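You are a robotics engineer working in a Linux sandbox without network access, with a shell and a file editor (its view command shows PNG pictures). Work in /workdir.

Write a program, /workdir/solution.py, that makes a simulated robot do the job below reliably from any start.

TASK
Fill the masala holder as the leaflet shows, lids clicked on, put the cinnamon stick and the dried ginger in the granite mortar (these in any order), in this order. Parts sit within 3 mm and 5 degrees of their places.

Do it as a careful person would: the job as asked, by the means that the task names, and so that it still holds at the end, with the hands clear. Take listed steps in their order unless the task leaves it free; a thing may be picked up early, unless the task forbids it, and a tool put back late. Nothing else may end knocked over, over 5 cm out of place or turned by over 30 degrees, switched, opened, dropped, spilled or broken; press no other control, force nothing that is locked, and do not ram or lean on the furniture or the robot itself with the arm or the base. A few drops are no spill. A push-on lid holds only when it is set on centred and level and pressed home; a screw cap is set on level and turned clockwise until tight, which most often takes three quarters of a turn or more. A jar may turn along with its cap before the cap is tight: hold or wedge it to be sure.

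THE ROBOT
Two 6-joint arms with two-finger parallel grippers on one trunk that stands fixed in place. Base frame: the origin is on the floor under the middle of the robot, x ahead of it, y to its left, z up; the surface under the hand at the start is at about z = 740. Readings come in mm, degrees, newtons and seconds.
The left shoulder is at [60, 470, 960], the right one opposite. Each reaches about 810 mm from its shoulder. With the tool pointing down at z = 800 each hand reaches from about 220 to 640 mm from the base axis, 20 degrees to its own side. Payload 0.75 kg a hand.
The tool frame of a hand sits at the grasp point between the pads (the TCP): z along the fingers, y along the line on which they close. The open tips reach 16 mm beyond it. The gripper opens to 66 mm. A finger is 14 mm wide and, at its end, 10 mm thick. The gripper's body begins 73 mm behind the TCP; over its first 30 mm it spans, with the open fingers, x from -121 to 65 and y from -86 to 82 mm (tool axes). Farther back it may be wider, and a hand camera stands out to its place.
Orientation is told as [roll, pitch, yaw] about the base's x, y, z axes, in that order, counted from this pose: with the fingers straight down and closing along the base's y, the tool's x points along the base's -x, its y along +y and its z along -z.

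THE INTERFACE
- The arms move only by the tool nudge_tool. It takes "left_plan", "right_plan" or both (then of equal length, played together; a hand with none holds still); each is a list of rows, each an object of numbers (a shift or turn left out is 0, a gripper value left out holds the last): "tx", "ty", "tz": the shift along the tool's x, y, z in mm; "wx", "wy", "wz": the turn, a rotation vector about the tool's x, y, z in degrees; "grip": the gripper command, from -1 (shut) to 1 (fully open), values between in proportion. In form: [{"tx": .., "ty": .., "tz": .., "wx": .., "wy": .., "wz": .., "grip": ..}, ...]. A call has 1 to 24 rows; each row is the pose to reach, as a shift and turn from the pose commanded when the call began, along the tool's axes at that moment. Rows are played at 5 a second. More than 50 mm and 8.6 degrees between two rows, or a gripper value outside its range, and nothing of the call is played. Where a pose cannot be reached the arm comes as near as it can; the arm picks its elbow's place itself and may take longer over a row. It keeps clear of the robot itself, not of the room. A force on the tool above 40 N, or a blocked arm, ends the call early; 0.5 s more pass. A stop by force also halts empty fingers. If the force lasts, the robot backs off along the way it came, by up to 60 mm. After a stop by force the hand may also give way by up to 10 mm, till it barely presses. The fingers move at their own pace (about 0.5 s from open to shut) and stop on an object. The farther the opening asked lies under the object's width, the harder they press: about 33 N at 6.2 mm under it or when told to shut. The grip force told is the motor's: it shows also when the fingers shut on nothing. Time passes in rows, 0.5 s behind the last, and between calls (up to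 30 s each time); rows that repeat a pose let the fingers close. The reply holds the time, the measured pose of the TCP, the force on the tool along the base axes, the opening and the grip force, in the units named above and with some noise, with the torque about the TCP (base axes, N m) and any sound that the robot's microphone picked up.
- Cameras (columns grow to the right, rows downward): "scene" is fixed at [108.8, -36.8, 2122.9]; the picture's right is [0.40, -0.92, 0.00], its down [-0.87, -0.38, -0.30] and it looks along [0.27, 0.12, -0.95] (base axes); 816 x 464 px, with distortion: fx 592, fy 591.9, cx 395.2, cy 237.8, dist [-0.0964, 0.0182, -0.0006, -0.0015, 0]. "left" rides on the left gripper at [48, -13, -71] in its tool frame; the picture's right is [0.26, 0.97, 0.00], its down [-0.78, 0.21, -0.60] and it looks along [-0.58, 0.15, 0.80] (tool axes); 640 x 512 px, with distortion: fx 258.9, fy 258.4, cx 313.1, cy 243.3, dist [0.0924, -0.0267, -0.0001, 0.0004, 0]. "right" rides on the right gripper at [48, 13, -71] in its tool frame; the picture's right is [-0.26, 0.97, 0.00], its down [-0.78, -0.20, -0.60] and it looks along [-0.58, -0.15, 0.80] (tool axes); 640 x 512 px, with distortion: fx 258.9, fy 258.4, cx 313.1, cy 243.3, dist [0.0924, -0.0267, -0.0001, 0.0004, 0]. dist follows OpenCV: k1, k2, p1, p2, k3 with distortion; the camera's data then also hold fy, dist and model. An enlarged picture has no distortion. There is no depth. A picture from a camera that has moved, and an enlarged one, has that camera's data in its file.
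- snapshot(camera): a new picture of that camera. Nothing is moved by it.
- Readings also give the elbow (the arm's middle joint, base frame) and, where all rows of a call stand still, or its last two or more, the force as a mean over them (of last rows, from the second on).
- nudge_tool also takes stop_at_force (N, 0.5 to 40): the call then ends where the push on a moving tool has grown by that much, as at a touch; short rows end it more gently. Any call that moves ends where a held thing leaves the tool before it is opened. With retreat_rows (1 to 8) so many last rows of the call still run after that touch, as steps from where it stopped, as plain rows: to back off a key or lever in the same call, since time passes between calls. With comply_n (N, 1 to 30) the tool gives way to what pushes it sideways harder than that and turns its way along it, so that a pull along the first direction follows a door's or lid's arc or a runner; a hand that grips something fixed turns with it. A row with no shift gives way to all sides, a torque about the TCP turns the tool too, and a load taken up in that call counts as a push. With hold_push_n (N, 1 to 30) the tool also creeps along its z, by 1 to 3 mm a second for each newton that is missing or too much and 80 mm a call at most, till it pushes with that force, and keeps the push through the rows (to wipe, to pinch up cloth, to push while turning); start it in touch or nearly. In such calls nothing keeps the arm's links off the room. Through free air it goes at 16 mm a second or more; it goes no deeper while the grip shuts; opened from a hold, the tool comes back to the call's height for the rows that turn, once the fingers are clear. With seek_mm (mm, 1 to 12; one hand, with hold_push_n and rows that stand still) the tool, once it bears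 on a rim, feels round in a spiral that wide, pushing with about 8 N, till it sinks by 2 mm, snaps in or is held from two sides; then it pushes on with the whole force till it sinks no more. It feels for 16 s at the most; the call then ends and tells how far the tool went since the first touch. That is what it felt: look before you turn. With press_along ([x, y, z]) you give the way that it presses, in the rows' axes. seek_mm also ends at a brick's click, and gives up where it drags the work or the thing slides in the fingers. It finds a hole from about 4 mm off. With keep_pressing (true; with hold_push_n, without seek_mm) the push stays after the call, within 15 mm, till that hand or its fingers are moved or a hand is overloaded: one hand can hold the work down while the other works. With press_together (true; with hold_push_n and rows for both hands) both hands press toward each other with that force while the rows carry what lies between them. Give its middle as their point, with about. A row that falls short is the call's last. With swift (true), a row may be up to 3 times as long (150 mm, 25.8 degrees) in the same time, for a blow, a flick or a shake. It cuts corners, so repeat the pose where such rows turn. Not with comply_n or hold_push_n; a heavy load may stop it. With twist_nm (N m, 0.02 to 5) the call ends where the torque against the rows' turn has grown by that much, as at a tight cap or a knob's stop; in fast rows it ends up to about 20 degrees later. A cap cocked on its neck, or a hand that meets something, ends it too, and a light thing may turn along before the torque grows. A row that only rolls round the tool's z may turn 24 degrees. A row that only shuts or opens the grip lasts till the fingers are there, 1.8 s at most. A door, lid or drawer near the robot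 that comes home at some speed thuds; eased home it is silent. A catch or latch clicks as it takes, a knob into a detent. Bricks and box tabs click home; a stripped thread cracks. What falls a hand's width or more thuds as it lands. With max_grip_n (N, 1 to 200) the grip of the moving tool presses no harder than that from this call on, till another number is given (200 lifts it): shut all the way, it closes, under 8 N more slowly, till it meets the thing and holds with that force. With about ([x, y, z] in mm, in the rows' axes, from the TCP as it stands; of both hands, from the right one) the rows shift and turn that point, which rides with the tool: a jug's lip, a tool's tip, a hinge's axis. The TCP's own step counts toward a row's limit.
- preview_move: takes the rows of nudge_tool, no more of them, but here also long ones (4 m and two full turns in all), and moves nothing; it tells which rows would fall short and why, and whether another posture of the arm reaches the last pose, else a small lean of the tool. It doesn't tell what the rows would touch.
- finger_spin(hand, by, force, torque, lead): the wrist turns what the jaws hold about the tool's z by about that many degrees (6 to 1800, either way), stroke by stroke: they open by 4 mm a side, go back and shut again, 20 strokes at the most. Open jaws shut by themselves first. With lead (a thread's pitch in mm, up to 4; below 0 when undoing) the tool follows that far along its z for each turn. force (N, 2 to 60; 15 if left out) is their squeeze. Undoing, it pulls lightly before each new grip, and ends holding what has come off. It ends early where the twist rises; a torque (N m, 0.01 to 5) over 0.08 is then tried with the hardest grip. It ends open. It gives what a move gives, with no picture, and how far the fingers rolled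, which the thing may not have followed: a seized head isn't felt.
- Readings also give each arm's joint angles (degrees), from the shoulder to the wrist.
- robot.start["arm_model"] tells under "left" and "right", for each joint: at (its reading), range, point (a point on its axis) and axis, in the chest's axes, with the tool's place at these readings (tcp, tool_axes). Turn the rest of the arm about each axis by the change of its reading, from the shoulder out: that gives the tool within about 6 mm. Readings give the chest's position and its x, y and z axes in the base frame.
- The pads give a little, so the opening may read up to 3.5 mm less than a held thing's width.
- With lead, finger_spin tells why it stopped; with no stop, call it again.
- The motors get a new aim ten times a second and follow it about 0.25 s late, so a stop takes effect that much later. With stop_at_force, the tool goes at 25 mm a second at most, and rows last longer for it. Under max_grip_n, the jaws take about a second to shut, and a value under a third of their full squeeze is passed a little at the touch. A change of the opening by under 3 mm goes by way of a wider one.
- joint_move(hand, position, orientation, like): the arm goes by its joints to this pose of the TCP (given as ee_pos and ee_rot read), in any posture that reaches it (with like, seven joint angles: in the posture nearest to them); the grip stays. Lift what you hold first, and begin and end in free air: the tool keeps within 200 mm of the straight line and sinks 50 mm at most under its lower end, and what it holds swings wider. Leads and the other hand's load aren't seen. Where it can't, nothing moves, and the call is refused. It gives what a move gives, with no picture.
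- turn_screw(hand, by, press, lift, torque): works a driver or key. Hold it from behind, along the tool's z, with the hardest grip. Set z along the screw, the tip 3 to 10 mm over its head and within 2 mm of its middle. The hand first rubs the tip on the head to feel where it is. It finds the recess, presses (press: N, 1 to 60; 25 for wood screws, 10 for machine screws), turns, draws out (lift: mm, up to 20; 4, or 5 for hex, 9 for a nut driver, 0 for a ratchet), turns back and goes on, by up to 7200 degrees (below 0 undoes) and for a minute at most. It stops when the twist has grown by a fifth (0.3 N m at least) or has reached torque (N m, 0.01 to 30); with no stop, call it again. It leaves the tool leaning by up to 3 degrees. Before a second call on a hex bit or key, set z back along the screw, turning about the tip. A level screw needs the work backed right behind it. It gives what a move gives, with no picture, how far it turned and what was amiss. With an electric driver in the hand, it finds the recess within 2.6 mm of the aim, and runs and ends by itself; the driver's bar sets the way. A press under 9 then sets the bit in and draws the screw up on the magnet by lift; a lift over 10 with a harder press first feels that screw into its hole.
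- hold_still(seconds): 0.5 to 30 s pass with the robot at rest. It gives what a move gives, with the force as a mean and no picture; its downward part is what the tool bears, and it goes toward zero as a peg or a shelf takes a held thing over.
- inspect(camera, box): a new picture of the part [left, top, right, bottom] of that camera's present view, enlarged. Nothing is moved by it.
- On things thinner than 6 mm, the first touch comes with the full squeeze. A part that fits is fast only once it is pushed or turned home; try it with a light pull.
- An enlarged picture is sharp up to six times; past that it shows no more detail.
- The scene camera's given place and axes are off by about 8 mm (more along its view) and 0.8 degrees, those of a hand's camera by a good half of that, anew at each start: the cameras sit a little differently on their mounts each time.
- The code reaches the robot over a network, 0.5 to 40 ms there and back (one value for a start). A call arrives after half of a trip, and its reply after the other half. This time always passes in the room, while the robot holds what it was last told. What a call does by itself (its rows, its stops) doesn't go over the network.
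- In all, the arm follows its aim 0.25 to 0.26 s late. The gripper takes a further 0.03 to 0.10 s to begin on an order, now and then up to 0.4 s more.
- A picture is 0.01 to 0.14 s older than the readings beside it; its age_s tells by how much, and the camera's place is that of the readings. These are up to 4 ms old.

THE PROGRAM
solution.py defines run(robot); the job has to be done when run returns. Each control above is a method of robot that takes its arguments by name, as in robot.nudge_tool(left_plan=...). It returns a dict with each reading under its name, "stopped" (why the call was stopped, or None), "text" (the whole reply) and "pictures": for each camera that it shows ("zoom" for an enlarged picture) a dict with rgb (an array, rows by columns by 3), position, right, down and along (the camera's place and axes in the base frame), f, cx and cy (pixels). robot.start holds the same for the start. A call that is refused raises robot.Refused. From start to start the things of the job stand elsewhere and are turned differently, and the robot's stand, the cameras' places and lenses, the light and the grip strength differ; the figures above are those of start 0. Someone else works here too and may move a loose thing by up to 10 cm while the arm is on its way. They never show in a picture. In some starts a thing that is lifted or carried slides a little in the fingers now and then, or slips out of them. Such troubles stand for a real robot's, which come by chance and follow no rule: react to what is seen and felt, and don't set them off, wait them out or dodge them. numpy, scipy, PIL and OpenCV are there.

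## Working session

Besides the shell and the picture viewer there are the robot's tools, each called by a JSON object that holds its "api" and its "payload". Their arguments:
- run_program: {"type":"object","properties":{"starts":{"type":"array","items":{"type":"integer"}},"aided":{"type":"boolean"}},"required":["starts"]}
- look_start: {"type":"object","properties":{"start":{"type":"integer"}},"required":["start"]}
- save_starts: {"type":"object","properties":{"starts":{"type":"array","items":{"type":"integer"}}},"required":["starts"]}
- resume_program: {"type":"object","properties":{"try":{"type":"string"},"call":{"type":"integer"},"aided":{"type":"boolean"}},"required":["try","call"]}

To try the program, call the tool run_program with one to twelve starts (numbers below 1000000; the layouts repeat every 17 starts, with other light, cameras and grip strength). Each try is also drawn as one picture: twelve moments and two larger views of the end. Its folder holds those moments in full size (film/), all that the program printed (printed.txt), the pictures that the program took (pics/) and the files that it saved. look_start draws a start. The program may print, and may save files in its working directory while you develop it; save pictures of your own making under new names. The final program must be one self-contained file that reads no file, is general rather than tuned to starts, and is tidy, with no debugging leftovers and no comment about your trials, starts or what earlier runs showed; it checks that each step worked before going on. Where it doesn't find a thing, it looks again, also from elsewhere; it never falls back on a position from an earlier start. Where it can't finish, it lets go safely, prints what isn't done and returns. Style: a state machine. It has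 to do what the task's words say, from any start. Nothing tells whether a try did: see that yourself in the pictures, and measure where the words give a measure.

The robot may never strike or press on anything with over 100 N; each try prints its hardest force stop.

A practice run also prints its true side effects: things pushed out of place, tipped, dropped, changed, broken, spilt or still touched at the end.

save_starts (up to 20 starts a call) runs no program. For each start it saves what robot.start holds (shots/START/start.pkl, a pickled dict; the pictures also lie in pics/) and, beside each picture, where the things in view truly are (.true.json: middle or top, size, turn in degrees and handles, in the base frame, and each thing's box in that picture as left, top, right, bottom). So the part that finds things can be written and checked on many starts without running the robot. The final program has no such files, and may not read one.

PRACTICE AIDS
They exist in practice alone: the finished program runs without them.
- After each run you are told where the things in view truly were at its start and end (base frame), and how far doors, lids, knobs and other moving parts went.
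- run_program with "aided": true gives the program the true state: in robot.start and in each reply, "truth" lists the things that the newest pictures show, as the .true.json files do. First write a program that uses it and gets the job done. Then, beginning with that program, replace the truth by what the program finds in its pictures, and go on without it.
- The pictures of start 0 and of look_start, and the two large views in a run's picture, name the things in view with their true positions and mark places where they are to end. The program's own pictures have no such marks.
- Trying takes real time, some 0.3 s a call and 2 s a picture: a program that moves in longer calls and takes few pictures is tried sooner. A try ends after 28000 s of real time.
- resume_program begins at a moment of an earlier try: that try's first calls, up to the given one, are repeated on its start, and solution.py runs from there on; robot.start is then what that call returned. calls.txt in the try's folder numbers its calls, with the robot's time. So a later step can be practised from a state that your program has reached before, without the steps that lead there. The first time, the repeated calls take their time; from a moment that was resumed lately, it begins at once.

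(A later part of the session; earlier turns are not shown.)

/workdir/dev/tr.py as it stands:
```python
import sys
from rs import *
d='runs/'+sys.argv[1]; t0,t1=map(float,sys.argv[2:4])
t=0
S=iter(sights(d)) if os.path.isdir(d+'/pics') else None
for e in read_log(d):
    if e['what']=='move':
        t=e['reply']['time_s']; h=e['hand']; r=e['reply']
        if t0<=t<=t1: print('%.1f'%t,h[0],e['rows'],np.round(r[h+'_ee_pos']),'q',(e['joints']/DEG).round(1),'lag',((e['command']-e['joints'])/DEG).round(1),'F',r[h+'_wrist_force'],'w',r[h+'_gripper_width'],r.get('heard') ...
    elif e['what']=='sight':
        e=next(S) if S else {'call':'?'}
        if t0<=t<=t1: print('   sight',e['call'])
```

{"api": "run_program", "payload": {"starts": [1039,1041,1042,1043,1044,1046,1047,1049,1050,1055,1057,1062]}}

```text
start 1039: the program ran to its end; ended at 947 s after 595 calls; force stops 0; side effects: none; picture: runs/035_start1039/film.png
truly, at the start (base frame, mm): teak masala holder middle [447.0, 68.0, 756.0], turned -90.0 degrees; clove tin middle [503.0, 519.0, 766.0], turned 74.0 degrees; cardamom tin middle [282.0, 269.0, 772.0], turned -125.0 degrees; pepper tin middle [358.0, 310.0, 772.0], turned 145.0 degrees; tea leaf tin middle [646.0, 408.0, 766.0], turned -73.0 degrees; granite mortar middle [426.0, -265.0, 773.0], turned -141.0 degrees; granite pestle middle [520.0, -212.0, 760.0], turned -90.0 degrees; wooden scoop middle [303.0, -249.0, 755.0], turned 33.0 degrees; steel tin lid middle [534.0, 286.0, 753.0], turned 97.0 degrees; steel tin lid middle [635.0, 253.0, 751.0], turned 153.0 degrees; steel tin lid middle [369.0, 479.0, 753.0], turned 40.0 degrees; cinnamon stick middle [599.0, 136.0, 754.0], turned -13.0 degrees; dried ginger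 middle [379.0, -147.0, 754.0], turned 128.0 degrees; cream work board middle [432.0, 68.0, 745.0], turned -90.0 degrees
truly, at the end (base frame, mm): teak masala holder middle [446.0, 69.0, 756.0], turned -90.0 degrees; clove tin middle [511.0, 190.0, 780.0], turned 36.0 degrees; cardamom tin middle [511.0, 110.0, 780.0], turned -141.0 degrees; pepper tin middle [513.0, 29.0, 780.0], turned -152.0 degrees; tea leaf tin middle [512.0, -51.0, 780.0], turned -96.0 degrees; granite mortar middle [400.0, 153.0, 781.0], turned -13.0 degrees; granite pestle middle [423.0, -5.0, 768.0], turned -90.0 degrees; wooden scoop middle [371.0, -8.0, 763.0], turned -90.0 degrees; steel tin lid middle [513.0, 29.0, 803.0], turned -25.0 degrees; steel tin lid middle [511.0, 190.0, 803.0], turned 137.0 degrees; steel tin lid middle [512.0, -51.0, 803.0], turned 115.0 degrees; steel tin lid middle [511.0, 110.0, 803.0], turned 0.0 degrees; cinnamon stick middle [401.0, 153.0, 779.0], turned -40.0 degrees; dried ginger middle [399.0, 155.0, 795.0], turned 137.0 degrees

start 1041: the program ran to its end; ended at 969 s after 612 calls; force stops 0; side effects: none; picture: runs/035_start1041/film.png
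truly, at the start (base frame, mm): teak masala holder middle [461.0, 62.0, 756.0], turned -87.0 degrees; clove tin middle [349.0, 466.0, 772.0], turned 38.0 degrees; cardamom tin middle [347.0, 332.0, 772.0], turned 25.0 degrees; pepper tin middle [308.0, 203.0, 772.0], turned 162.0 degrees; tea leaf tin middle [553.0, 353.0, 772.0], turned 49.0 degrees; granite mortar middle [388.0, -180.0, 773.0], turned -88.0 degrees; granite pestle middle [546.0, -215.0, 760.0], turned -87.0 degrees; wooden scoop middle [325.0, -278.0, 755.0], turned -149.0 degrees; steel tin lid middle [545.0, 523.0, 747.0], turned -4.0 degrees; steel tin lid middle [633.0, 184.0, 752.0], turned -58.0 degrees; steel tin lid middle [428.0, 470.0, 753.0], turned -84.0 degrees; steel tin lid middle [627.0, 274.0, 752.0], turned -30.0 degrees; cinnamon stick middle [466.0, -141.0, 754.0], turned 138.0 degrees; dried ginger middle [283.0, -38.0, 754.0], turned 45.0 degrees; cream work board middle [446.0, 61.0, 745.0], turned -87.0 degrees
truly, at the end (base frame, mm): teak masala holder middle [477.0, 127.0, 756.0], turned -87.0 degrees; clove tin middle [536.0, 249.0, 780.0], turned -5.0 degrees; cardamom tin middle [542.0, 169.0, 780.0], turned 17.0 degrees; pepper tin middle [545.0, 89.0, 780.0], turned 132.0 degrees; tea leaf tin middle [549.0, 10.0, 780.0], turned 70.0 degrees; granite mortar middle [428.0, 209.0, 781.0], turned -72.0 degrees; granite pestle middle [457.0, 53.0, 768.0], turned -87.0 degrees; wooden scoop middle [406.0, 50.0, 763.0], turned -88.0 degrees; steel tin lid middle [545.0, 89.0, 803.0], turned -48.0 degrees; steel tin lid middle [536.0, 249.0, 803.0], turned -58.0 degrees; steel tin lid middle [542.0, 169.0, 803.0], turned -116.0 degrees; steel tin lid middle [549.0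, 10.0, 803.0], turned -56.0 degrees; cinnamon stick middle [428.0, 209.0, 779.0], turned -35.0 degrees; dried ginger middle [428.0, 210.0, 795.0], turned -37.0 degrees
Setback: the right hand's pictures of the holder do not agree

start 1042: the program ran to its end; ended at 865 s after 613 calls; force stops 0; side effects: none; picture: runs/035_start1042/film.png
truly, at the start (base frame, mm): teak masala holder middle [497.0, 68.0, 756.0], turned -90.0 degrees; clove tin middle [572.0, 501.0, 770.0], turned 171.0 degrees; cardamom tin middle [335.0, 298.0, 772.0], turned 130.0 degrees; pepper tin middle [625.0, 296.0, 772.0], turned -132.0 degrees; tea leaf tin middle [344.0, 214.0, 772.0], turned 3.0 degrees; granite mortar middle [452.0, -177.0, 773.0], turned 90.0 degrees; granite pestle middle [570.0, -212.0, 760.0], turned -90.0 degrees; wooden scoop middle [406.0, -286.0, 755.0], turned -118.0 degrees; steel tin lid middle [721.0, 365.0, 747.0], turned -57.0 degrees; steel tin lid middle [612.0, 405.0, 753.0], turned 117.0 degrees; steel tin lid middle [507.0, 507.0, 751.0], turned -178.0 degrees; steel tin lid middle [376.0, 449.0, 753.0], turned -95.0 degrees; cinnamon stick middle [341.0, -161.0, 754.0], turned -45.0 degrees; dried ginger middle [328.0, -60.0, 754.0], turned 140.0 degrees; cream work board middle [482.0, 68.0, 745.0], turned -90.0 degrees
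truly, at the end (base frame, mm): teak masala holder middle [497.0, 68.0, 756.0], turned -90.0 degrees; clove tin middle [564.0, 187.0, 780.0], turned 131.0 degrees; cardamom tin middle [563.0, 108.0, 780.0], turned 152.0 degrees; pepper tin middle [563.0, 28.0, 780.0], turned -147.0 degrees; tea leaf tin middle [563.0, -54.0, 780.0], turned -26.0 degrees; granite mortar middle [451.0, 152.0, 781.0], turned 83.0 degrees; granite pestle middle [477.0, -8.0, 768.0], turned -90.0 degrees; wooden scoop middle [422.0, -9.0, 763.0], turned -91.0 degrees; steel tin lid middle [563.0, -54.0, 803.0], turned -83.0 degrees; steel tin lid middle [563.0, 28.0, 803.0], turned 101.0 degrees; steel tin lid middle [563.0, 108.0, 803.0], turned 96.0 degrees; steel tin lid middle [564.0, 187.0, 803.0], turned -111.0 degrees; cinnamon stick middle [451.0, 152.0, 779.0], turned -39.0 degrees; dried ginger middle [451.0, 152.0, 795.0], turned 137.0 degrees
Setback: the scoop is not where it was

start 1043: the program ran to its end; ended at 1382 s after 838 calls; force stops 0; side effects: none; picture: runs/035_start1043/film.png
truly, at the start (base frame, mm): teak masala holder middle [547.0, 18.0, 756.0], turned -90.0 degrees; clove tin middle [366.0, 191.0, 772.0], turned -140.0 degrees; cardamom tin middle [554.0, 423.0, 772.0], turned 83.0 degrees; pepper tin middle [479.0, 374.0, 772.0], turned 61.0 degrees; tea leaf tin middle [763.0, 362.0, 766.0], turned 40.0 degrees; granite mortar middle [495.0, -351.0, 773.0], turned -81.0 degrees; granite pestle middle [620.0, -262.0, 760.0], turned -90.0 degrees; wooden scoop middle [521.0, -241.0, 755.0], turned 135.0 degrees; steel tin lid middle [701.0, 469.0, 747.0], turned -23.0 degrees; steel tin lid middle [545.0, 268.0,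 753.0], turned -163.0 degrees; steel tin lid middle [654.0, 360.0, 753.0], turned -33.0 degrees; steel tin lid middle [735.0, 227.0, 751.0], turned -151.0 degrees; cinnamon stick middle [404.0, 30.0, 754.0], turned 88.0 degrees; dried ginger middle [391.0, -77.0, 754.0], turned -102.0 degrees; cream work board middle [532.0, 18.0, 745.0], turned -90.0 degrees
truly, at the end (base frame, mm): teak masala holder middle [540.0, 29.0, 756.0], turned -77.0 degrees; clove tin middle [577.0, 160.0, 780.0], turned -110.0 degrees; cardamom tin middle [594.0, 82.0, 780.0], turned 93.0 degrees; pepper tin middle [612.0, 5.0, 780.0], turned -27.0 degrees; tea leaf tin middle [631.0, -74.0, 780.0], turned -97.0 degrees; granite mortar middle [477.0, 102.0, 781.0], turned 37.0 degrees; granite pestle middle [534.0, -51.0, 768.0], turned -78.0 degrees; wooden scoop middle [484.0, -63.0, 763.0], turned -77.0 degrees; steel tin lid middle [612.0, 5.0, 803.0], turned -33.0 degrees; steel tin lid middle [631.0, -74.0, 803.0], turned -95.0 degrees; steel tin lid middle [594.0, 82.0, 803.0], turned -58.0 degrees; steel tin lid middle [577.0, 160.0, 803.0], turned 137.0 degrees; cinnamon stick middle [476.0, 101.0, 779.0], turned 139.0 degrees; dried ginger middle [477.0, 101.0, 795.0], turned -41.0 degrees

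start 1044: the program ran to its end; ended at 648 s after 456 calls; force stops 0; side effects: none; picture: runs/035_start1044/film.png
truly, at the start (base frame, mm): teak masala holder middle [485.0, -75.0, 756.0], turned -90.0 degrees; clove tin middle [638.0, 48.0, 772.0], turned 157.0 degrees; cardamom tin middle [350.0, 146.0, 772.0], turned -95.0 degrees; pepper tin middle [358.0, 325.0, 772.0], turned 14.0 degrees; tea leaf tin middle [698.0, -172.0, 766.0], turned 91.0 degrees; granite mortar middle [466.0, -342.0, 773.0], turned -178.0 degrees; granite pestle middle [557.0, -355.0, 760.0], turned -90.0 degrees; wooden scoop middle [327.0, -284.0, 755.0], turned -51.0 degrees; steel tin lid middle [479.0, 326.0, 753.0], turned 48.0 degrees; steel tin lid middle [427.0, 240.0, 753.0], turned -73.0 degrees; steel tin lid middle [655.0, 330.0, 752.0], turned 31.0 degrees; steel tin lid middle [718.0, 175.0, 747.0], turned -46.0 degrees; cinnamon stick middle [321.0, -86.0, 754.0], turned -85.0 degrees; dried ginger middle [318.0, -140.0, 754.0], turned 150.0 degrees; cream work board middle [470.0, -75.0, 745.0], turned -90.0 degrees
truly, at the end (base frame, mm): teak masala holder middle [484.0, -76.0, 756.0], turned -91.0 degrees; clove tin middle [550.0, 44.0, 780.0], turned 123.0 degrees; cardamom tin middle [550.0, -37.0, 780.0], turned -117.0 degrees; pepper tin middle [548.0, -116.0, 780.0], turned -41.0 degrees; tea leaf tin middle [549.0, -197.0, 780.0], turned 156.0 degrees; granite mortar middle [466.0, -342.0, 773.0], turned -178.0 degrees; granite pestle middle [557.0, -355.0, 760.0], turned -90.0 degrees; wooden scoop middle [327.0, -284.0, 755.0], turned -51.0 degrees; steel tin lid middle [550.0, 44.0, 803.0], turned 87.0 degrees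; steel tin lid middle [548.0, -116.0, 803.0], turned -97.0 degrees; steel tin lid middle [550.0, -37.0, 803.0], turned -14.0 degrees; steel tin lid middle [773.0, 186.0, 747.0], turned -49.0 degrees; cinnamon stick middle [321.0, -86.0, 754.0], turned -85.0 degrees; dried ginger middle [318.0, -140.0, 754.0], turned 150.0 degrees
Setback: the lid is no longer in sight
Setback: no way is seen to get the lid on the tea tin
Setback: no way is seen to get the lid on the tea tin
Setback: no way is seen to get the lid on the tea tin
Setback: no way is seen to get the lid on the tea tin
Setback: no way is seen to get the lid on the tea tin
Setback: no way is seen to get the lid on the tea tin
Setback: no way is seen to get the lid on the tea tin
Not done: lid on the tea tin
Not done: mortar in its recess
Not done: pestle in its slot
Not done: scoop in its slot
Not done: cinnamon in the mortar
Not done: ginger in the mortar

start 1046: the program ran to its end; ended at 741 s after 530 calls; force stops 0; side effects: none; picture: runs/035_start1046/film.png
truly, at the start (base frame, mm): teak masala holder middle [447.0, 68.0, 756.0], turned -90.0 degrees; clove tin middle [267.0, 461.0, 772.0], turned -105.0 degrees; cardamom tin middle [399.0, 506.0, 769.0], turned 19.0 degrees; pepper tin middle [281.0, 232.0, 772.0], turned -30.0 degrees; tea leaf tin middle [662.0, 174.0, 766.0], turned 45.0 degrees; granite mortar middle [299.0, -250.0, 773.0], turned -66.0 degrees; granite pestle middle [520.0, -212.0, 760.0], turned -90.0 degrees; wooden scoop middle [421.0, -282.0, 755.0], turned 149.0 degrees; steel tin lid middle [537.0, 542.0, 747.0], turned 145.0 degrees; steel tin lid middle [637.0, 81.0, 751.0], turned -42.0 degrees; steel tin lid middle [560.0, 362.0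, 753.0], turned 123.0 degrees; steel tin lid middle [632.0, 268.0, 751.0], turned -12.0 degrees; cinnamon stick middle [279.0, 67.0, 754.0], turned 103.0 degrees; dried ginger middle [296.0, -29.0, 754.0], turned 113.0 degrees; cream work board middle [432.0, 68.0, 745.0], turned -90.0 degrees
truly, at the end (base frame, mm): teak masala holder middle [447.0, 68.0, 756.0], turned -90.0 degrees; clove tin middle [514.0, 187.0, 780.0], turned -147.0 degrees; cardamom tin middle [512.0, 108.0, 780.0], turned -57.0 degrees; pepper tin middle [513.0, 28.0, 780.0], turned 56.0 degrees; tea leaf tin middle [513.0, -51.0, 780.0], turned 11.0 degrees; granite mortar middle [401.0, 152.0, 781.0], turned 87.0 degrees; granite pestle middle [426.0, -7.0, 768.0], turned -90.0 degrees; wooden scoop middle [374.0, -9.0, 763.0], turned -90.0 degrees; steel tin lid middle [512.0, 108.0, 803.0], turned 95.0 degrees; steel tin lid middle [514.0, 187.0, 803.0], turned -83.0 degrees; steel tin lid middle [513.0, 28.0, 803.0], turned 89.0 degrees; steel tin lid middle [513.0, -51.0, 803.0], turned -33.0 degrees; cinnamon stick middle [401.0, 151.0, 779.0], turned 136.0 degrees; dried ginger middle [400.0, 152.0, 795.0], turned 134.0 degrees

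start 1047: the program ran to its end; ended at 878 s after 585 calls; force stops 0; side effects: none; picture: runs/035_start1047/film.png
truly, at the start (base frame, mm): teak masala holder middle [553.0, -13.0, 756.0], turned -5.0 degrees; clove tin middle [562.0, 154.0, 772.0], turned 42.0 degrees; cardamom tin middle [658.0, 170.0, 772.0], turned -115.0 degrees; pepper tin middle [468.0, 263.0, 772.0], turned -168.0 degrees; tea leaf tin middle [716.0, 350.0, 766.0], turned 150.0 degrees; granite mortar middle [335.0, -270.0, 773.0], turned 170.0 degrees; granite pestle middle [570.0, -262.0, 760.0], turned -90.0 degrees; wooden scoop middle [454.0, -343.0, 755.0], turned 96.0 degrees; steel tin lid middle [335.0, 240.0, 753.0], turned 82.0 degrees; steel tin lid middle [397.0, 335.0, 753.0], turned -11.0 degrees; steel tin lid middle [643.0, 259.0, 753.0], turned -6.0 degrees; steel tin lid middle [460.0, 419.0, 753.0], turned 50.0 degrees; cinnamon stick middle [348.0, 172.0, 754.0], turned -79.0 degrees; dried ginger middle [516.0, -167.0, 754.0], turned 157.0 degrees; cream work board middle [482.0, 18.0, 745.0], turned -90.0 degrees
truly, at the end (base frame, mm): teak masala holder middle [512.0, -26.0, 756.0], turned 4.0 degrees; clove tin middle [389.0, 31.0, 780.0], turned 31.0 degrees; cardamom tin middle [468.0, 36.0, 780.0], turned -135.0 degrees; pepper tin middle [548.0, 43.0, 780.0], turned -142.0 degrees; tea leaf tin middle [628.0, 47.0, 780.0], turned 134.0 degrees; granite mortar middle [431.0, -79.0, 781.0], turned -179.0 degrees; granite pestle middle [587.0, -45.0, 768.0], turned 4.0 degrees; wooden scoop middle [590.0, -96.0, 763.0], turned 4.0 degrees; steel tin lid middle [389.0, 31.0, 803.0], turned 89.0 degrees; steel tin lid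 middle [468.0, 36.0, 803.0], turned -16.0 degrees; steel tin lid middle [628.0, 47.0, 803.0], turned 8.0 degrees; steel tin lid middle [548.0, 43.0, 803.0], turned 96.0 degrees; cinnamon stick middle [428.0, -76.0, 779.0], turned -134.0 degrees; dried ginger middle [441.0, -89.0, 779.0], turned -139.0 degrees

start 1049: the program ran to its end; ended at 838 s after 577 calls; force stops 0; side effects: none; picture: runs/035_start1049/film.png
truly, at the start (base frame, mm): teak masala holder middle [495.0, 4.0, 756.0], turned -91.0 degrees; clove tin middle [657.0, 144.0, 772.0], turned -134.0 degrees; cardamom tin middle [314.0, 166.0, 772.0], turned 57.0 degrees; pepper tin middle [337.0, 96.0, 772.0], turned 90.0 degrees; tea leaf tin middle [310.0, 354.0, 772.0], turned 128.0 degrees; granite mortar middle [448.0, -241.0, 773.0], turned 89.0 degrees; granite pestle middle [565.0, -277.0, 760.0], turned -91.0 degrees; wooden scoop middle [475.0, -362.0, 755.0], turned -141.0 degrees; steel tin lid middle [459.0, 347.0, 753.0], turned 85.0 degrees; steel tin lid middle [616.0, 226.0, 753.0], turned 40.0 degrees; steel tin lid middle [650.0, 424.0, 752.0], turned -139.0 degrees; steel tin lid middle [715.0, 258.0, 747.0], turned 9.0 degrees; cinnamon stick middle [427.0, 207.0, 754.0], turned 152.0 degrees; dried ginger middle [348.0, -3.0, 754.0], turned 11.0 degrees; cream work board middle [480.0, 4.0, 745.0], turned -91.0 degrees
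truly, at the end (base frame, mm): teak masala holder middle [495.0, 4.0, 756.0], turned -90.0 degrees; clove tin middle [562.0, 123.0, 780.0], turned -141.0 degrees; cardamom tin middle [561.0, 44.0, 780.0], turned 118.0 degrees; pepper tin middle [561.0, -36.0, 780.0], turned 78.0 degrees; tea leaf tin middle [559.0, -117.0, 780.0], turned 78.0 degrees; granite mortar middle [450.0, 87.0, 781.0], turned 61.0 degrees; granite pestle middle [472.0, -71.0, 768.0], turned -91.0 degrees; wooden scoop middle [420.0, -70.0, 763.0], turned -90.0 degrees; steel tin lid middle [562.0, 123.0, 803.0], turned 66.0 degrees; steel tin lid middle [559.0, -117.0, 803.0], turned -2.0 degrees; steel tin lid middle [561.0, 44.0, 803.0], turned 166.0 degrees; steel tin lid middle [561.0, -36.0, 803.0], turned -29.0 degrees; cinnamon stick middle [451.0, 89.0, 779.0], turned 138.0 degrees; dried ginger middle [452.0, 87.0, 795.0], turned -49.0 degrees

start 1050: the program ran to its end; ended at 796 s after 537 calls; force stops 0; side effects: none; picture: runs/035_start1050/film.png
truly, at the start (base frame, mm): teak masala holder middle [509.0, 77.0, 756.0], turned -96.0 degrees; clove tin middle [410.0, 407.0, 772.0], turned -20.0 degrees; cardamom tin middle [614.0, 387.0, 772.0], turned -79.0 degrees; pepper tin middle [307.0, 424.0, 772.0], turned -133.0 degrees; tea leaf tin middle [696.0, 117.0, 766.0], turned 90.0 degrees; granite mortar middle [461.0, -234.0, 773.0], turned 116.0 degrees; granite pestle middle [570.0, -212.0, 760.0], turned -90.0 degrees; wooden scoop middle [363.0, -210.0, 755.0], turned 90.0 degrees; steel tin lid middle [544.0, 490.0, 753.0], turned 46.0 degrees; steel tin lid middle [684.0, 249.0, 751.0], turned 48.0 degrees; steel tin lid middle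 [541.0, 329.0, 753.0], turned 168.0 degrees; steel tin lid middle [699.0, 415.0, 747.0], turned -125.0 degrees; cinnamon stick middle [335.0, 64.0, 754.0], turned 40.0 degrees; dried ginger middle [324.0, 195.0, 754.0], turned 64.0 degrees; cream work board middle [482.0, 68.0, 745.0], turned -90.0 degrees
truly, at the end (base frame, mm): teak masala holder middle [505.0, 81.0, 756.0], turned -97.0 degrees; clove tin middle [585.0, 191.0, 780.0], turned -49.0 degrees; cardamom tin middle [576.0, 112.0, 780.0], turned -105.0 degrees; pepper tin middle [565.0, 34.0, 780.0], turned -74.0 degrees; tea leaf tin middle [556.0, -47.0, 780.0], turned 71.0 degrees; granite mortar middle [471.0, 170.0, 781.0], turned -174.0 degrees; granite pestle middle [476.0, 9.0, 768.0], turned -97.0 degrees; wooden scoop middle [424.0, 15.0, 763.0], turned -97.0 degrees; steel tin lid middle [556.0, -47.0, 803.0], turned -81.0 degrees; steel tin lid middle [585.0, 191.0, 803.0], turned 38.0 degrees; steel tin lid middle [576.0, 112.0, 803.0], turned 149.0 degrees; steel tin lid middle [565.0, 34.0, 803.0], turned -160.0 degrees; cinnamon stick middle [471.0, 170.0, 779.0], turned 145.0 degrees; dried ginger middle [468.0, 169.0, 795.0], turned 139.0 degrees
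Setback: the mortar is not where it was

start 1055: the program ran to its end; ended at 1197 s after 810 calls; force stops 0; side effects: none; picture: runs/035_start1055/film.png
truly, at the start (base frame, mm): teak masala holder middle [497.0, -32.0, 756.0], turned -90.0 degrees; clove tin middle [356.0, 126.0, 772.0], turned 179.0 degrees; cardamom tin middle [346.0, 354.0, 772.0], turned -101.0 degrees; pepper tin middle [449.0, 235.0, 772.0], turned -141.0 degrees; tea leaf tin middle [645.0, 370.0, 772.0], turned -52.0 degrees; granite mortar middle [458.0, -310.0, 773.0], turned -16.0 degrees; granite pestle middle [570.0, -312.0, 760.0], turned -90.0 degrees; wooden scoop middle [325.0, -292.0, 755.0], turned 118.0 degrees; steel tin lid middle [539.0, 358.0, 753.0], turned 80.0 degrees; steel tin lid middle [721.0, 291.0, 747.0], turned -3.0 degrees; steel tin lid middle [685.0, 120.0, 751.0], turned -29.0 degrees; steel tin lid middle [455.0, 375.0, 753.0], turned -97.0 degrees; cinnamon stick middle [309.0, 268.0, 754.0], turned -96.0 degrees; dried ginger middle [322.0, -185.0, 754.0], turned -2.0 degrees; cream work board middle [482.0, -32.0, 745.0], turned -90.0 degrees
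truly, at the end (base frame, mm): teak masala holder middle [497.0, -32.0, 756.0], turned -90.0 degrees; clove tin middle [562.0, 89.0, 780.0], turned 161.0 degrees; cardamom tin middle [562.0, 9.0, 780.0], turned -20.0 degrees; pepper tin middle [561.0, -72.0, 780.0], turned 126.0 degrees; tea leaf tin middle [563.0, -151.0, 780.0], turned -104.0 degrees; granite mortar middle [452.0, 54.0, 781.0], turned -14.0 degrees; granite pestle middle [473.0, -106.0, 768.0], turned -91.0 degrees; wooden scoop middle [423.0, -105.0, 763.0], turned -90.0 degrees; steel tin lid middle [562.0, 89.0, 803.0], turned 56.0 degrees; steel tin lid middle [563.0, -151.0, 803.0], turned -65.0 degrees; steel tin lid middle [562.0, 9.0, 803.0], turned -72.0 degrees; steel tin lid middle [561.0, -72.0, 803.0], turned -100.0 degrees; cinnamon stick middle [444.0, 48.0, 781.0], turned -42.0 degrees; dried ginger middle [457.0, 59.0, 780.0], turned 136.0 degrees
Setback: the lid is no longer in sight
Setback: stopped in row 4 (right hand): the held thing left the tool; the commanded pose is now the measured one
Setback: the pestle is not seen in the fingers

start 1057: the program ran to its end; ended at 839 s after 556 calls; force stops 0; side effects: none; picture: runs/035_start1057/film.png
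truly, at the start (base frame, mm): teak masala holder middle [497.0, 18.0, 756.0], turned -90.0 degrees; clove tin middle [371.0, 235.0, 772.0], turned 60.0 degrees; cardamom tin middle [333.0, 70.0, 772.0], turned 66.0 degrees; pepper tin middle [360.0, 386.0, 772.0], turned -15.0 degrees; tea leaf tin middle [355.0, 155.0, 772.0], turned -95.0 degrees; granite mortar middle [477.0, -334.0, 773.0], turned -130.0 degrees; granite pestle middle [570.0, -262.0, 760.0], turned -90.0 degrees; wooden scoop middle [328.0, -285.0, 755.0], turned -68.0 degrees; steel tin lid middle [724.0, 267.0, 747.0], turned -129.0 degrees; steel tin lid middle [519.0, 447.0, 752.0], turned -17.0 degrees; steel tin lid middle [682.0, 92.0, 751.0], turned 22.0 degrees; steel tin lid middle [562.0, 257.0, 753.0], turned 125.0 degrees; cinnamon stick middle [382.0, 312.0, 754.0], turned -164.0 degrees; dried ginger middle [306.0, 272.0, 754.0], turned -140.0 degrees; cream work board middle [482.0, 18.0, 745.0], turned -90.0 degrees
truly, at the end (base frame, mm): teak masala holder middle [496.0, 20.0, 756.0], turned -90.0 degrees; clove tin middle [564.0, 140.0, 780.0], turned 83.0 degrees; cardamom tin middle [563.0, 61.0, 780.0], turned 112.0 degrees; pepper tin middle [563.0, -20.0, 780.0], turned 56.0 degrees; tea leaf tin middle [561.0, -100.0, 780.0], turned -105.0 degrees; granite mortar middle [450.0, 105.0, 781.0], turned -172.0 degrees; granite pestle middle [474.0, -53.0, 768.0], turned -90.0 degrees; wooden scoop middle [421.0, -54.0, 763.0], turned -90.0 degrees; steel tin lid middle [563.0, -20.0, 803.0], turned -156.0 degrees; steel tin lid middle [561.0, -100.0, 803.0], turned -65.0 degrees; steel tin lid middle [564.0, 140.0, 803.0], turned 77.0 degrees; steel tin lid middle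 [563.0, 61.0, 803.0], turned 129.0 degrees; cinnamon stick middle [450.0, 105.0, 779.0], turned 137.0 degrees; dried ginger middle [450.0, 105.0, 795.0], turned 138.0 degrees

start 1062: the program ran to its end; ended at 950 s after 649 calls; force stops 0; side effects: none; picture: runs/035_start1062/film.png
truly, at the start (base frame, mm): teak masala holder middle [507.0, -44.0, 756.0], turned -90.0 degrees; clove tin middle [318.0, 127.0, 772.0], turned 178.0 degrees; cardamom tin middle [537.0, 458.0, 766.0], turned -74.0 degrees; pepper tin middle [435.0, 388.0, 770.0], turned 169.0 degrees; tea leaf tin middle [694.0, 76.0, 769.0], turned -119.0 degrees; granite mortar middle [475.0, -339.0, 773.0], turned -160.0 degrees; granite pestle middle [581.0, -323.0, 760.0], turned -90.0 degrees; wooden scoop middle [355.0, -227.0, 755.0], turned 113.0 degrees; steel tin lid middle [513.0, 289.0, 753.0], turned -9.0 degrees; steel tin lid middle [489.0, 189.0, 753.0], turned 137.0 degrees; steel tin lid middle [655.0, 331.0, 753.0], turned 54.0 degrees; steel tin lid middle [662.0, 190.0, 753.0], turned -102.0 degrees; cinnamon stick middle [377.0, 191.0, 754.0], turned -138.0 degrees; dried ginger middle [364.0, -66.0, 754.0], turned 20.0 degrees; cream work board middle [492.0, -44.0, 745.0], turned -90.0 degrees
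truly, at the end (base frame, mm): teak masala holder middle [506.0, -44.0, 756.0], turned -90.0 degrees; clove tin middle [570.0, 78.0, 780.0], turned -125.0 degrees; cardamom tin middle [571.0, -2.0, 780.0], turned -50.0 degrees; pepper tin middle [572.0, -84.0, 780.0], turned 111.0 degrees; tea leaf tin middle [573.0, -162.0, 780.0], turned 143.0 degrees; granite mortar middle [460.0, 41.0, 781.0], turned -95.0 degrees; granite pestle middle [486.0, -120.0, 768.0], turned -89.0 degrees; wooden scoop middle [433.0, -121.0, 763.0], turned -90.0 degrees; steel tin lid middle [572.0, -84.0, 803.0], turned -39.0 degrees; steel tin lid middle [573.0, -162.0, 803.0], turned 131.0 degrees; steel tin lid middle [570.0, 78.0, 803.0], turned 29.0 degrees; steel tin lid middle [571.0, -2.0, 803.0], turned -121.0 degrees; cinnamon stick middle [469.0, 37.0, 790.0], turned 132.0 degrees; dried ginger middle [459.0, 39.0, 779.0], turned 53.0 degrees
Setback: the cardamom tin is not where it was
```

```bash
cd /workdir; ls runs | tail -14; wc -l src/*
```

```text
034_start1045
034_start1048
035_start1039
035_start1041
035_start1042
035_start1043
035_start1044
035_start1046
035_start1047
035_start1049
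035_start1050
035_start1055
035_start1057
035_start1062
   109 src/00_geometry.py
   253 src/10_picture.py
   287 src/20_things.py
   408 src/30_survey.py
   312 src/40_arm.py
   109 src/45_sight.py
   563 src/50_plan.py
   538 src/60_job.py
  2579 total
```

```bash
cd /workdir; cat dev/o.sh; tail -c 5000 runs/035_start1044/out.txt; cat runs/035_start1044/printed.txt | tail -20
```

```text
#!/bin/bash
# o.sh run t0 t1 [width]
awk -v a=${2:-0} -v b=${3:-99999} '/^ *[0-9]+\.[0-9] [a-z_]+$/ {t=$1; if ($2=="approach"||$2=="recover"||$2=="search"||$2=="draw_holder"||$2=="press_from_above") if (t>=a&&t<=b) print; next} t>=a&&t<=b {print}' runs/$1/out.txt | cut -c1-${4:-170} | sed 's/  */ /g'
in [-0.87  0.81 -0.31] support 0.67 83
 438.9 insert
    trimmed [-0.1 -0.2 15. ] 0.1 [2.2, -0.7, 0.7] []
    entered [ 0.5 -1.   3.9] 0.2 [0.9, -0.6, 1.6] []
    down [ 0.9 -1.1 -0.4] 0.5 [2.7, -1.2, 3.9] []
 444.9 press
    press [ 1.05 -1.15 -0.92] [2.2, -2.5, 9.9] []
    press [ 0.95 -0.71 -1.33] [2.8, -2.0, 11.6] []
    press [ 0.94 -0.43 -2.33] [6.4, -3.9, 16.6] ['snap']
 447.1 release
 451.0 check
    check [-0.96 -2.03 -0.27] lean 1.3 yaw 50.2 pitch 0.2 support 0.90 69 holder 0.96 179 ['snap']
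 451.0 survey
    122 holder [486.56 -75.12] -91.0 mor(467,-341,746/0) lid(431,241,746/0) lid(722,174,740/0) pes(558,-356,746/0) sco(328,-283,746/0) cin(325,-85,746/0) gin(319,-137,746/0)
 456.8 choose
    lid left to None tilt 0 effort 5.4 
 456.8 approach
    found [0.62 0.25 0.12] lean 0.1 (0.0) yaw -0.0 support 0.86 0.76 67
 469.0 grasp
    found [-0.32 -0.54  1.11] lean 0.1 (0.1) yaw -0.0 support 0.69 0.53 54
    at [1.68 0.48 0.23] dz -0.2 q2 34.7 q5 46.1
    width 50.5 28.5
 477.1 carry
    bent [-80   0 -80   0] dip 0 cost 771 plain 874
 484.3 aim
    in hand [-0.2   0.29 -1.57  0.4  -1.39 -0.  ] support 0.92 72 width 50.5
 484.3 set_down
    down [ 0.12 -0.9   0.53] [-2.6, 4.5, 2.4]
 486.7 release
 491.0 survey
    134 holder [486.56 -75.13] -91.0 mor(467,-341,746/0) lid(722,174,740/0) lid(322,-1,746/0) pes(558,-356,746/0) sco(328,-283,746/0) cin(325,-85,746/0) gin(319,-137,746/0)
 495.1 choose
    lid right to lid on the pepper tin tilt 8 effort 1.9 
 495.1 approach
    found [-1.33  0.26  0.19] lean 0.0 (0.0) yaw -0.0 support 0.95 0.90 74
 504.1 grasp
    found [ 0.07  0.   -0.29] lean 0.1 (0.0) yaw -0.0 support 0.90 0.83 69
    at [-1.2   0.5  -0.36] dz 0.5 q2 46.8 q5 50.6
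    width 50.3 27.3
 510.3 carry
    bent [ 160 -160  -80  -80] dip 0 cost 1604 plain 2299
 518.9 aim
    in hand [ 1.38 -0.51 -0.35 -0.86 -1.51 -0.05] support 0.85 66 width 50.3
    holder [-0.96 -0.64 -0.65 -0.04  0.13  0.16] support 0.97 158
    tin [-0.49  0.59 -0.63] support 0.69 68
 518.9 insert
    trimmed [-0.2  0.2 12.8] 0.2 [-6.4, -4.8, -0.1] []
    entered [2.5 1.6 7.1] 0.7 [2.6, 0.9, 1.1] []
    feel [0. 0.] [-1.1 -1.4  3.7] 0.6 [-4.4, -3.8, 0.7] []
    caught [-0.7 -0.9  2.2] 0.4 [0.2, -1.5, 2.0] []
    down [ 1.8 -0.9 -1.1] 0.4 [2.9, 1.6, 10.3] ['snap']
 527.8 press
 527.8 release
 531.7 check
    check [ 0.48 -1.99  1.12] lean 2.4 yaw 126.7 pitch -2.1 support 0.92 72 holder 0.97 174 ['snap']
 531.7 survey
    147 holder [486.54 -75.12] -91.0 mor(467,-341,746/0) lid(722,174,740/0) pes(558,-356,746/0) sco(328,-283,746/0) cin(325,-85,746/0) gin(319,-137,746/0)
 537.2 choose
    lid left to None tilt 45 effort 15.0 
 537.2 approach
    found [-1.78  0.09  0.82] lean 0.0 (0.0) yaw 0.0 support 0.98 0.97 56
 552.6 grasp
    found [ 3.44 -1.62  1.28] lean 0.0 (0.0) yaw -0.0 support 0.12 0.03 9
    found [3.32 0.29 1.3 ] lean 0.0 (0.0) yaw -0.0 support 0.11 0.03 8
SETBACK Setback('the lid is no longer in sight') 
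 554.5 recover
 558.8 survey
    159 holder [486.54 -75.12] -91.0 mor(467,-341,746/0) lid(777,184,740/0) pes(558,-356,746/0) sco(328,-283,746/0) cin(325,-85,746/0) gin(319,-137,746/0)
 566.1 choose
SETBACK Setback('no way is seen to get the lid on the tea tin') 
 566.1 recover
 566.1 survey
    168 holder [486.54 -75.11] -91.0 mor(467,-341,746/0) lid(777,184,740/0) pes(558,-356,746/0) sco(328,-283,746/0) cin(325,-85,746/0) gin(319,-137,746/0)
 566.1 choose
SETBACK Setback('no way is seen to get the lid on the tea tin') 
 566.1 recover
 566.1 survey
    177 holder [486.54 -75.12] -91.0 mor(467,-341,746/0) lid(777,184,740/0) pes(558,-356,746/0) sco(328,-283,746/0) cin(325,-85,746/0) gin(319,-137,746/0)
 566.1 choose
SETBACK Setback('no way is seen to get the lid on the tea tin') 
 566.1 recover
 566.1 survey
    186 holder [486.54 -75.11] -91.0 mor(467,-341,746/0) pes(558,-356,746/0) sco(328,-283,746/0) cin(325,-85,746/0) gin(319,-137,746/0)
 566.1 choose
 566.1 search
    left 
    right 
 611.9 choose
SETBACK Setback('no way is seen to get the lid on the tea tin') 
 611.9 recover
 621.5 survey
    213 holder [486.54 -75.11] -91.0 mor(467,-341,746/0) lid(777,184,740/0) pes(558,-356,746/0) sco(328,-283,746/0) cin(325,-85,746/0) gin(319,-137,746/0)
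 625.0 choose
SETBACK Setback('no way is seen to get the lid on the tea tin') 
 625.0 recover
 625.0 survey
    222 holder [486.54 -75.11] -91.0 mor(467,-341,746/0) lid(777,184,740/0) pes(558,-356,746/0) sco(328,-283,746/0) cin(325,-85,746/0) gin(319,-137,746/0)
 625.0 choose
SETBACK Setback('no way is seen to get the lid on the tea tin') 
 625.0 recover
 625.0 survey
    231 holder [486.54 -75.11] -91.0 mor(467,-341,746/0) lid(777,184,740/0) pes(558,-356,746/0) sco(328,-283,746/0) cin(325,-85,746/0) gin(319,-137,746/0)
 625.0 choose
SETBACK Setback('no way is seen to get the lid on the tea tin') 
 625.0 recover
 625.0 survey
    240 holder [486.54 -75.12] -91.0 mor(467,-341,746/0) pes(558,-356,746/0) sco(328,-283,746/0) cin(325,-85,746/0) gin(319,-137,746/0)
 625.0 finish
Setback: the lid is no longer in sight
Setback: no way is seen to get the lid on the tea tin
Setback: no way is seen to get the lid on the tea tin
Setback: no way is seen to get the lid on the tea tin
Setback: no way is seen to get the lid on the tea tin
Setback: no way is seen to get the lid on the tea tin
Setback: no way is seen to get the lid on the tea tin
Setback: no way is seen to get the lid on the tea tin
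Not done: lid on the tea tin
Not done: mortar in its recess
Not done: pestle in its slot
Not done: scoop in its slot
Not done: cinnamon in the mortar
Not done: ginger in the mortar
```

```bash
cd /workdir; ./py dev/tr.py 035_start1044 531 566 | cut -c1-200; ls runs/035_start1044 runs/035_start1044/pics | head -40
```

```text
531.7 r 6 [ 550. -116.  855.] q [37.  56.4 38.1 -3.5 79.  -1.3] lag [ 0.1 -2.5 -2.3  0.   1.3  0.1] F [-1.0, -1.3, -1.4] w 60.3  
   sight 370
537.2 r 23 [  60. -145. 1093.] q [90.1 -9.9 94.9 -0.  89.5  0.1] lag [ 0.1 -1.7  0.1  0.1  0.5  0. ] F [0.4, 3.0, 0.3] w 60.3  
550.9 l 24 [640. 107. 863.] q [-32.3  50.4  57.    1.6  32.4  -1.7] lag [ 0.1 -0.3 -1.5 -0.4  0.1  0.3] F [-4.6, 3.2, 0.4] w 65.4  
552.6 l 6 [709. 181. 833.] q [-24.1  57.7  50.8   0.7  26.6  -0.8] lag [-0.1 -0.1 -1.5  0.6 -0.3 -0.7] F [-6.8, 3.5, 1.3] w 65.4  
   sight 384
554.5 l 6 [708. 180. 777.] q [-24.2  63.4  50.7   1.3  20.9  -1.6] lag [-0.2 -0.4 -1.1  0.3 -0.3 -0.3] F [-6.2, 2.5, 1.7] w 65.4  
   sight 386
   sight 387
555.6 l 2 [708. 180. 778.] q [-24.3  63.5  50.6   1.6  20.9  -1.7] lag [-0.  -1.7 -0.3 -0.4 -0.2  0.2] F [0.0, 1.0, 0.0] w 65.4  
556.6 l 2 [709. 180. 778.] q [-24.3  63.5  50.5   1.5  20.9  -1.7] lag [-0.  -1.7 -0.3 -0.4 -0.2  0.2] F [0.1, 0.2, -0.1] w 65.4  
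558.8 l 8 [709. 179. 848.] q [-24.3  56.4  50.6   1.   27.8  -1.4] lag [-0.1 -3.1 -0.6  0.1 -0.1  0.2] F [0.7, -0.4, -1.8] w 65.4  
564.3 l 24 [ 128.   77. 1057.] q [-80.2  -0.1  91.5   0.1  77.   -0.2] lag [-0.1 -1.7 -0.  -0.1  0.3  0.1] F [0.6, -3.3, 1.1] w 65.4  
runs/035_start1044:
calls.txt
film
film.png
log.pkl
out.txt
pics
printed.txt
solution.py

runs/035_start1044/pics:
000_left.json
000_left.png
000_right.json
000_right.png
000_scene.json
000_scene.png
009_zoom.json
009_zoom.png
010_zoom.json
010_zoom.png
011_zoom.json
011_zoom.png
012_zoom.json
012_zoom.png
013_zoom.json
013_zoom.png
014_zoom.json
014_zoom.png
015_zoom.json
015_zoom.png
016_zoom.json
016_zoom.png
017_zoom.json
017_zoom.png
020_left.json
020_left.png
023_left.json
023_left.png
027_left.json
```

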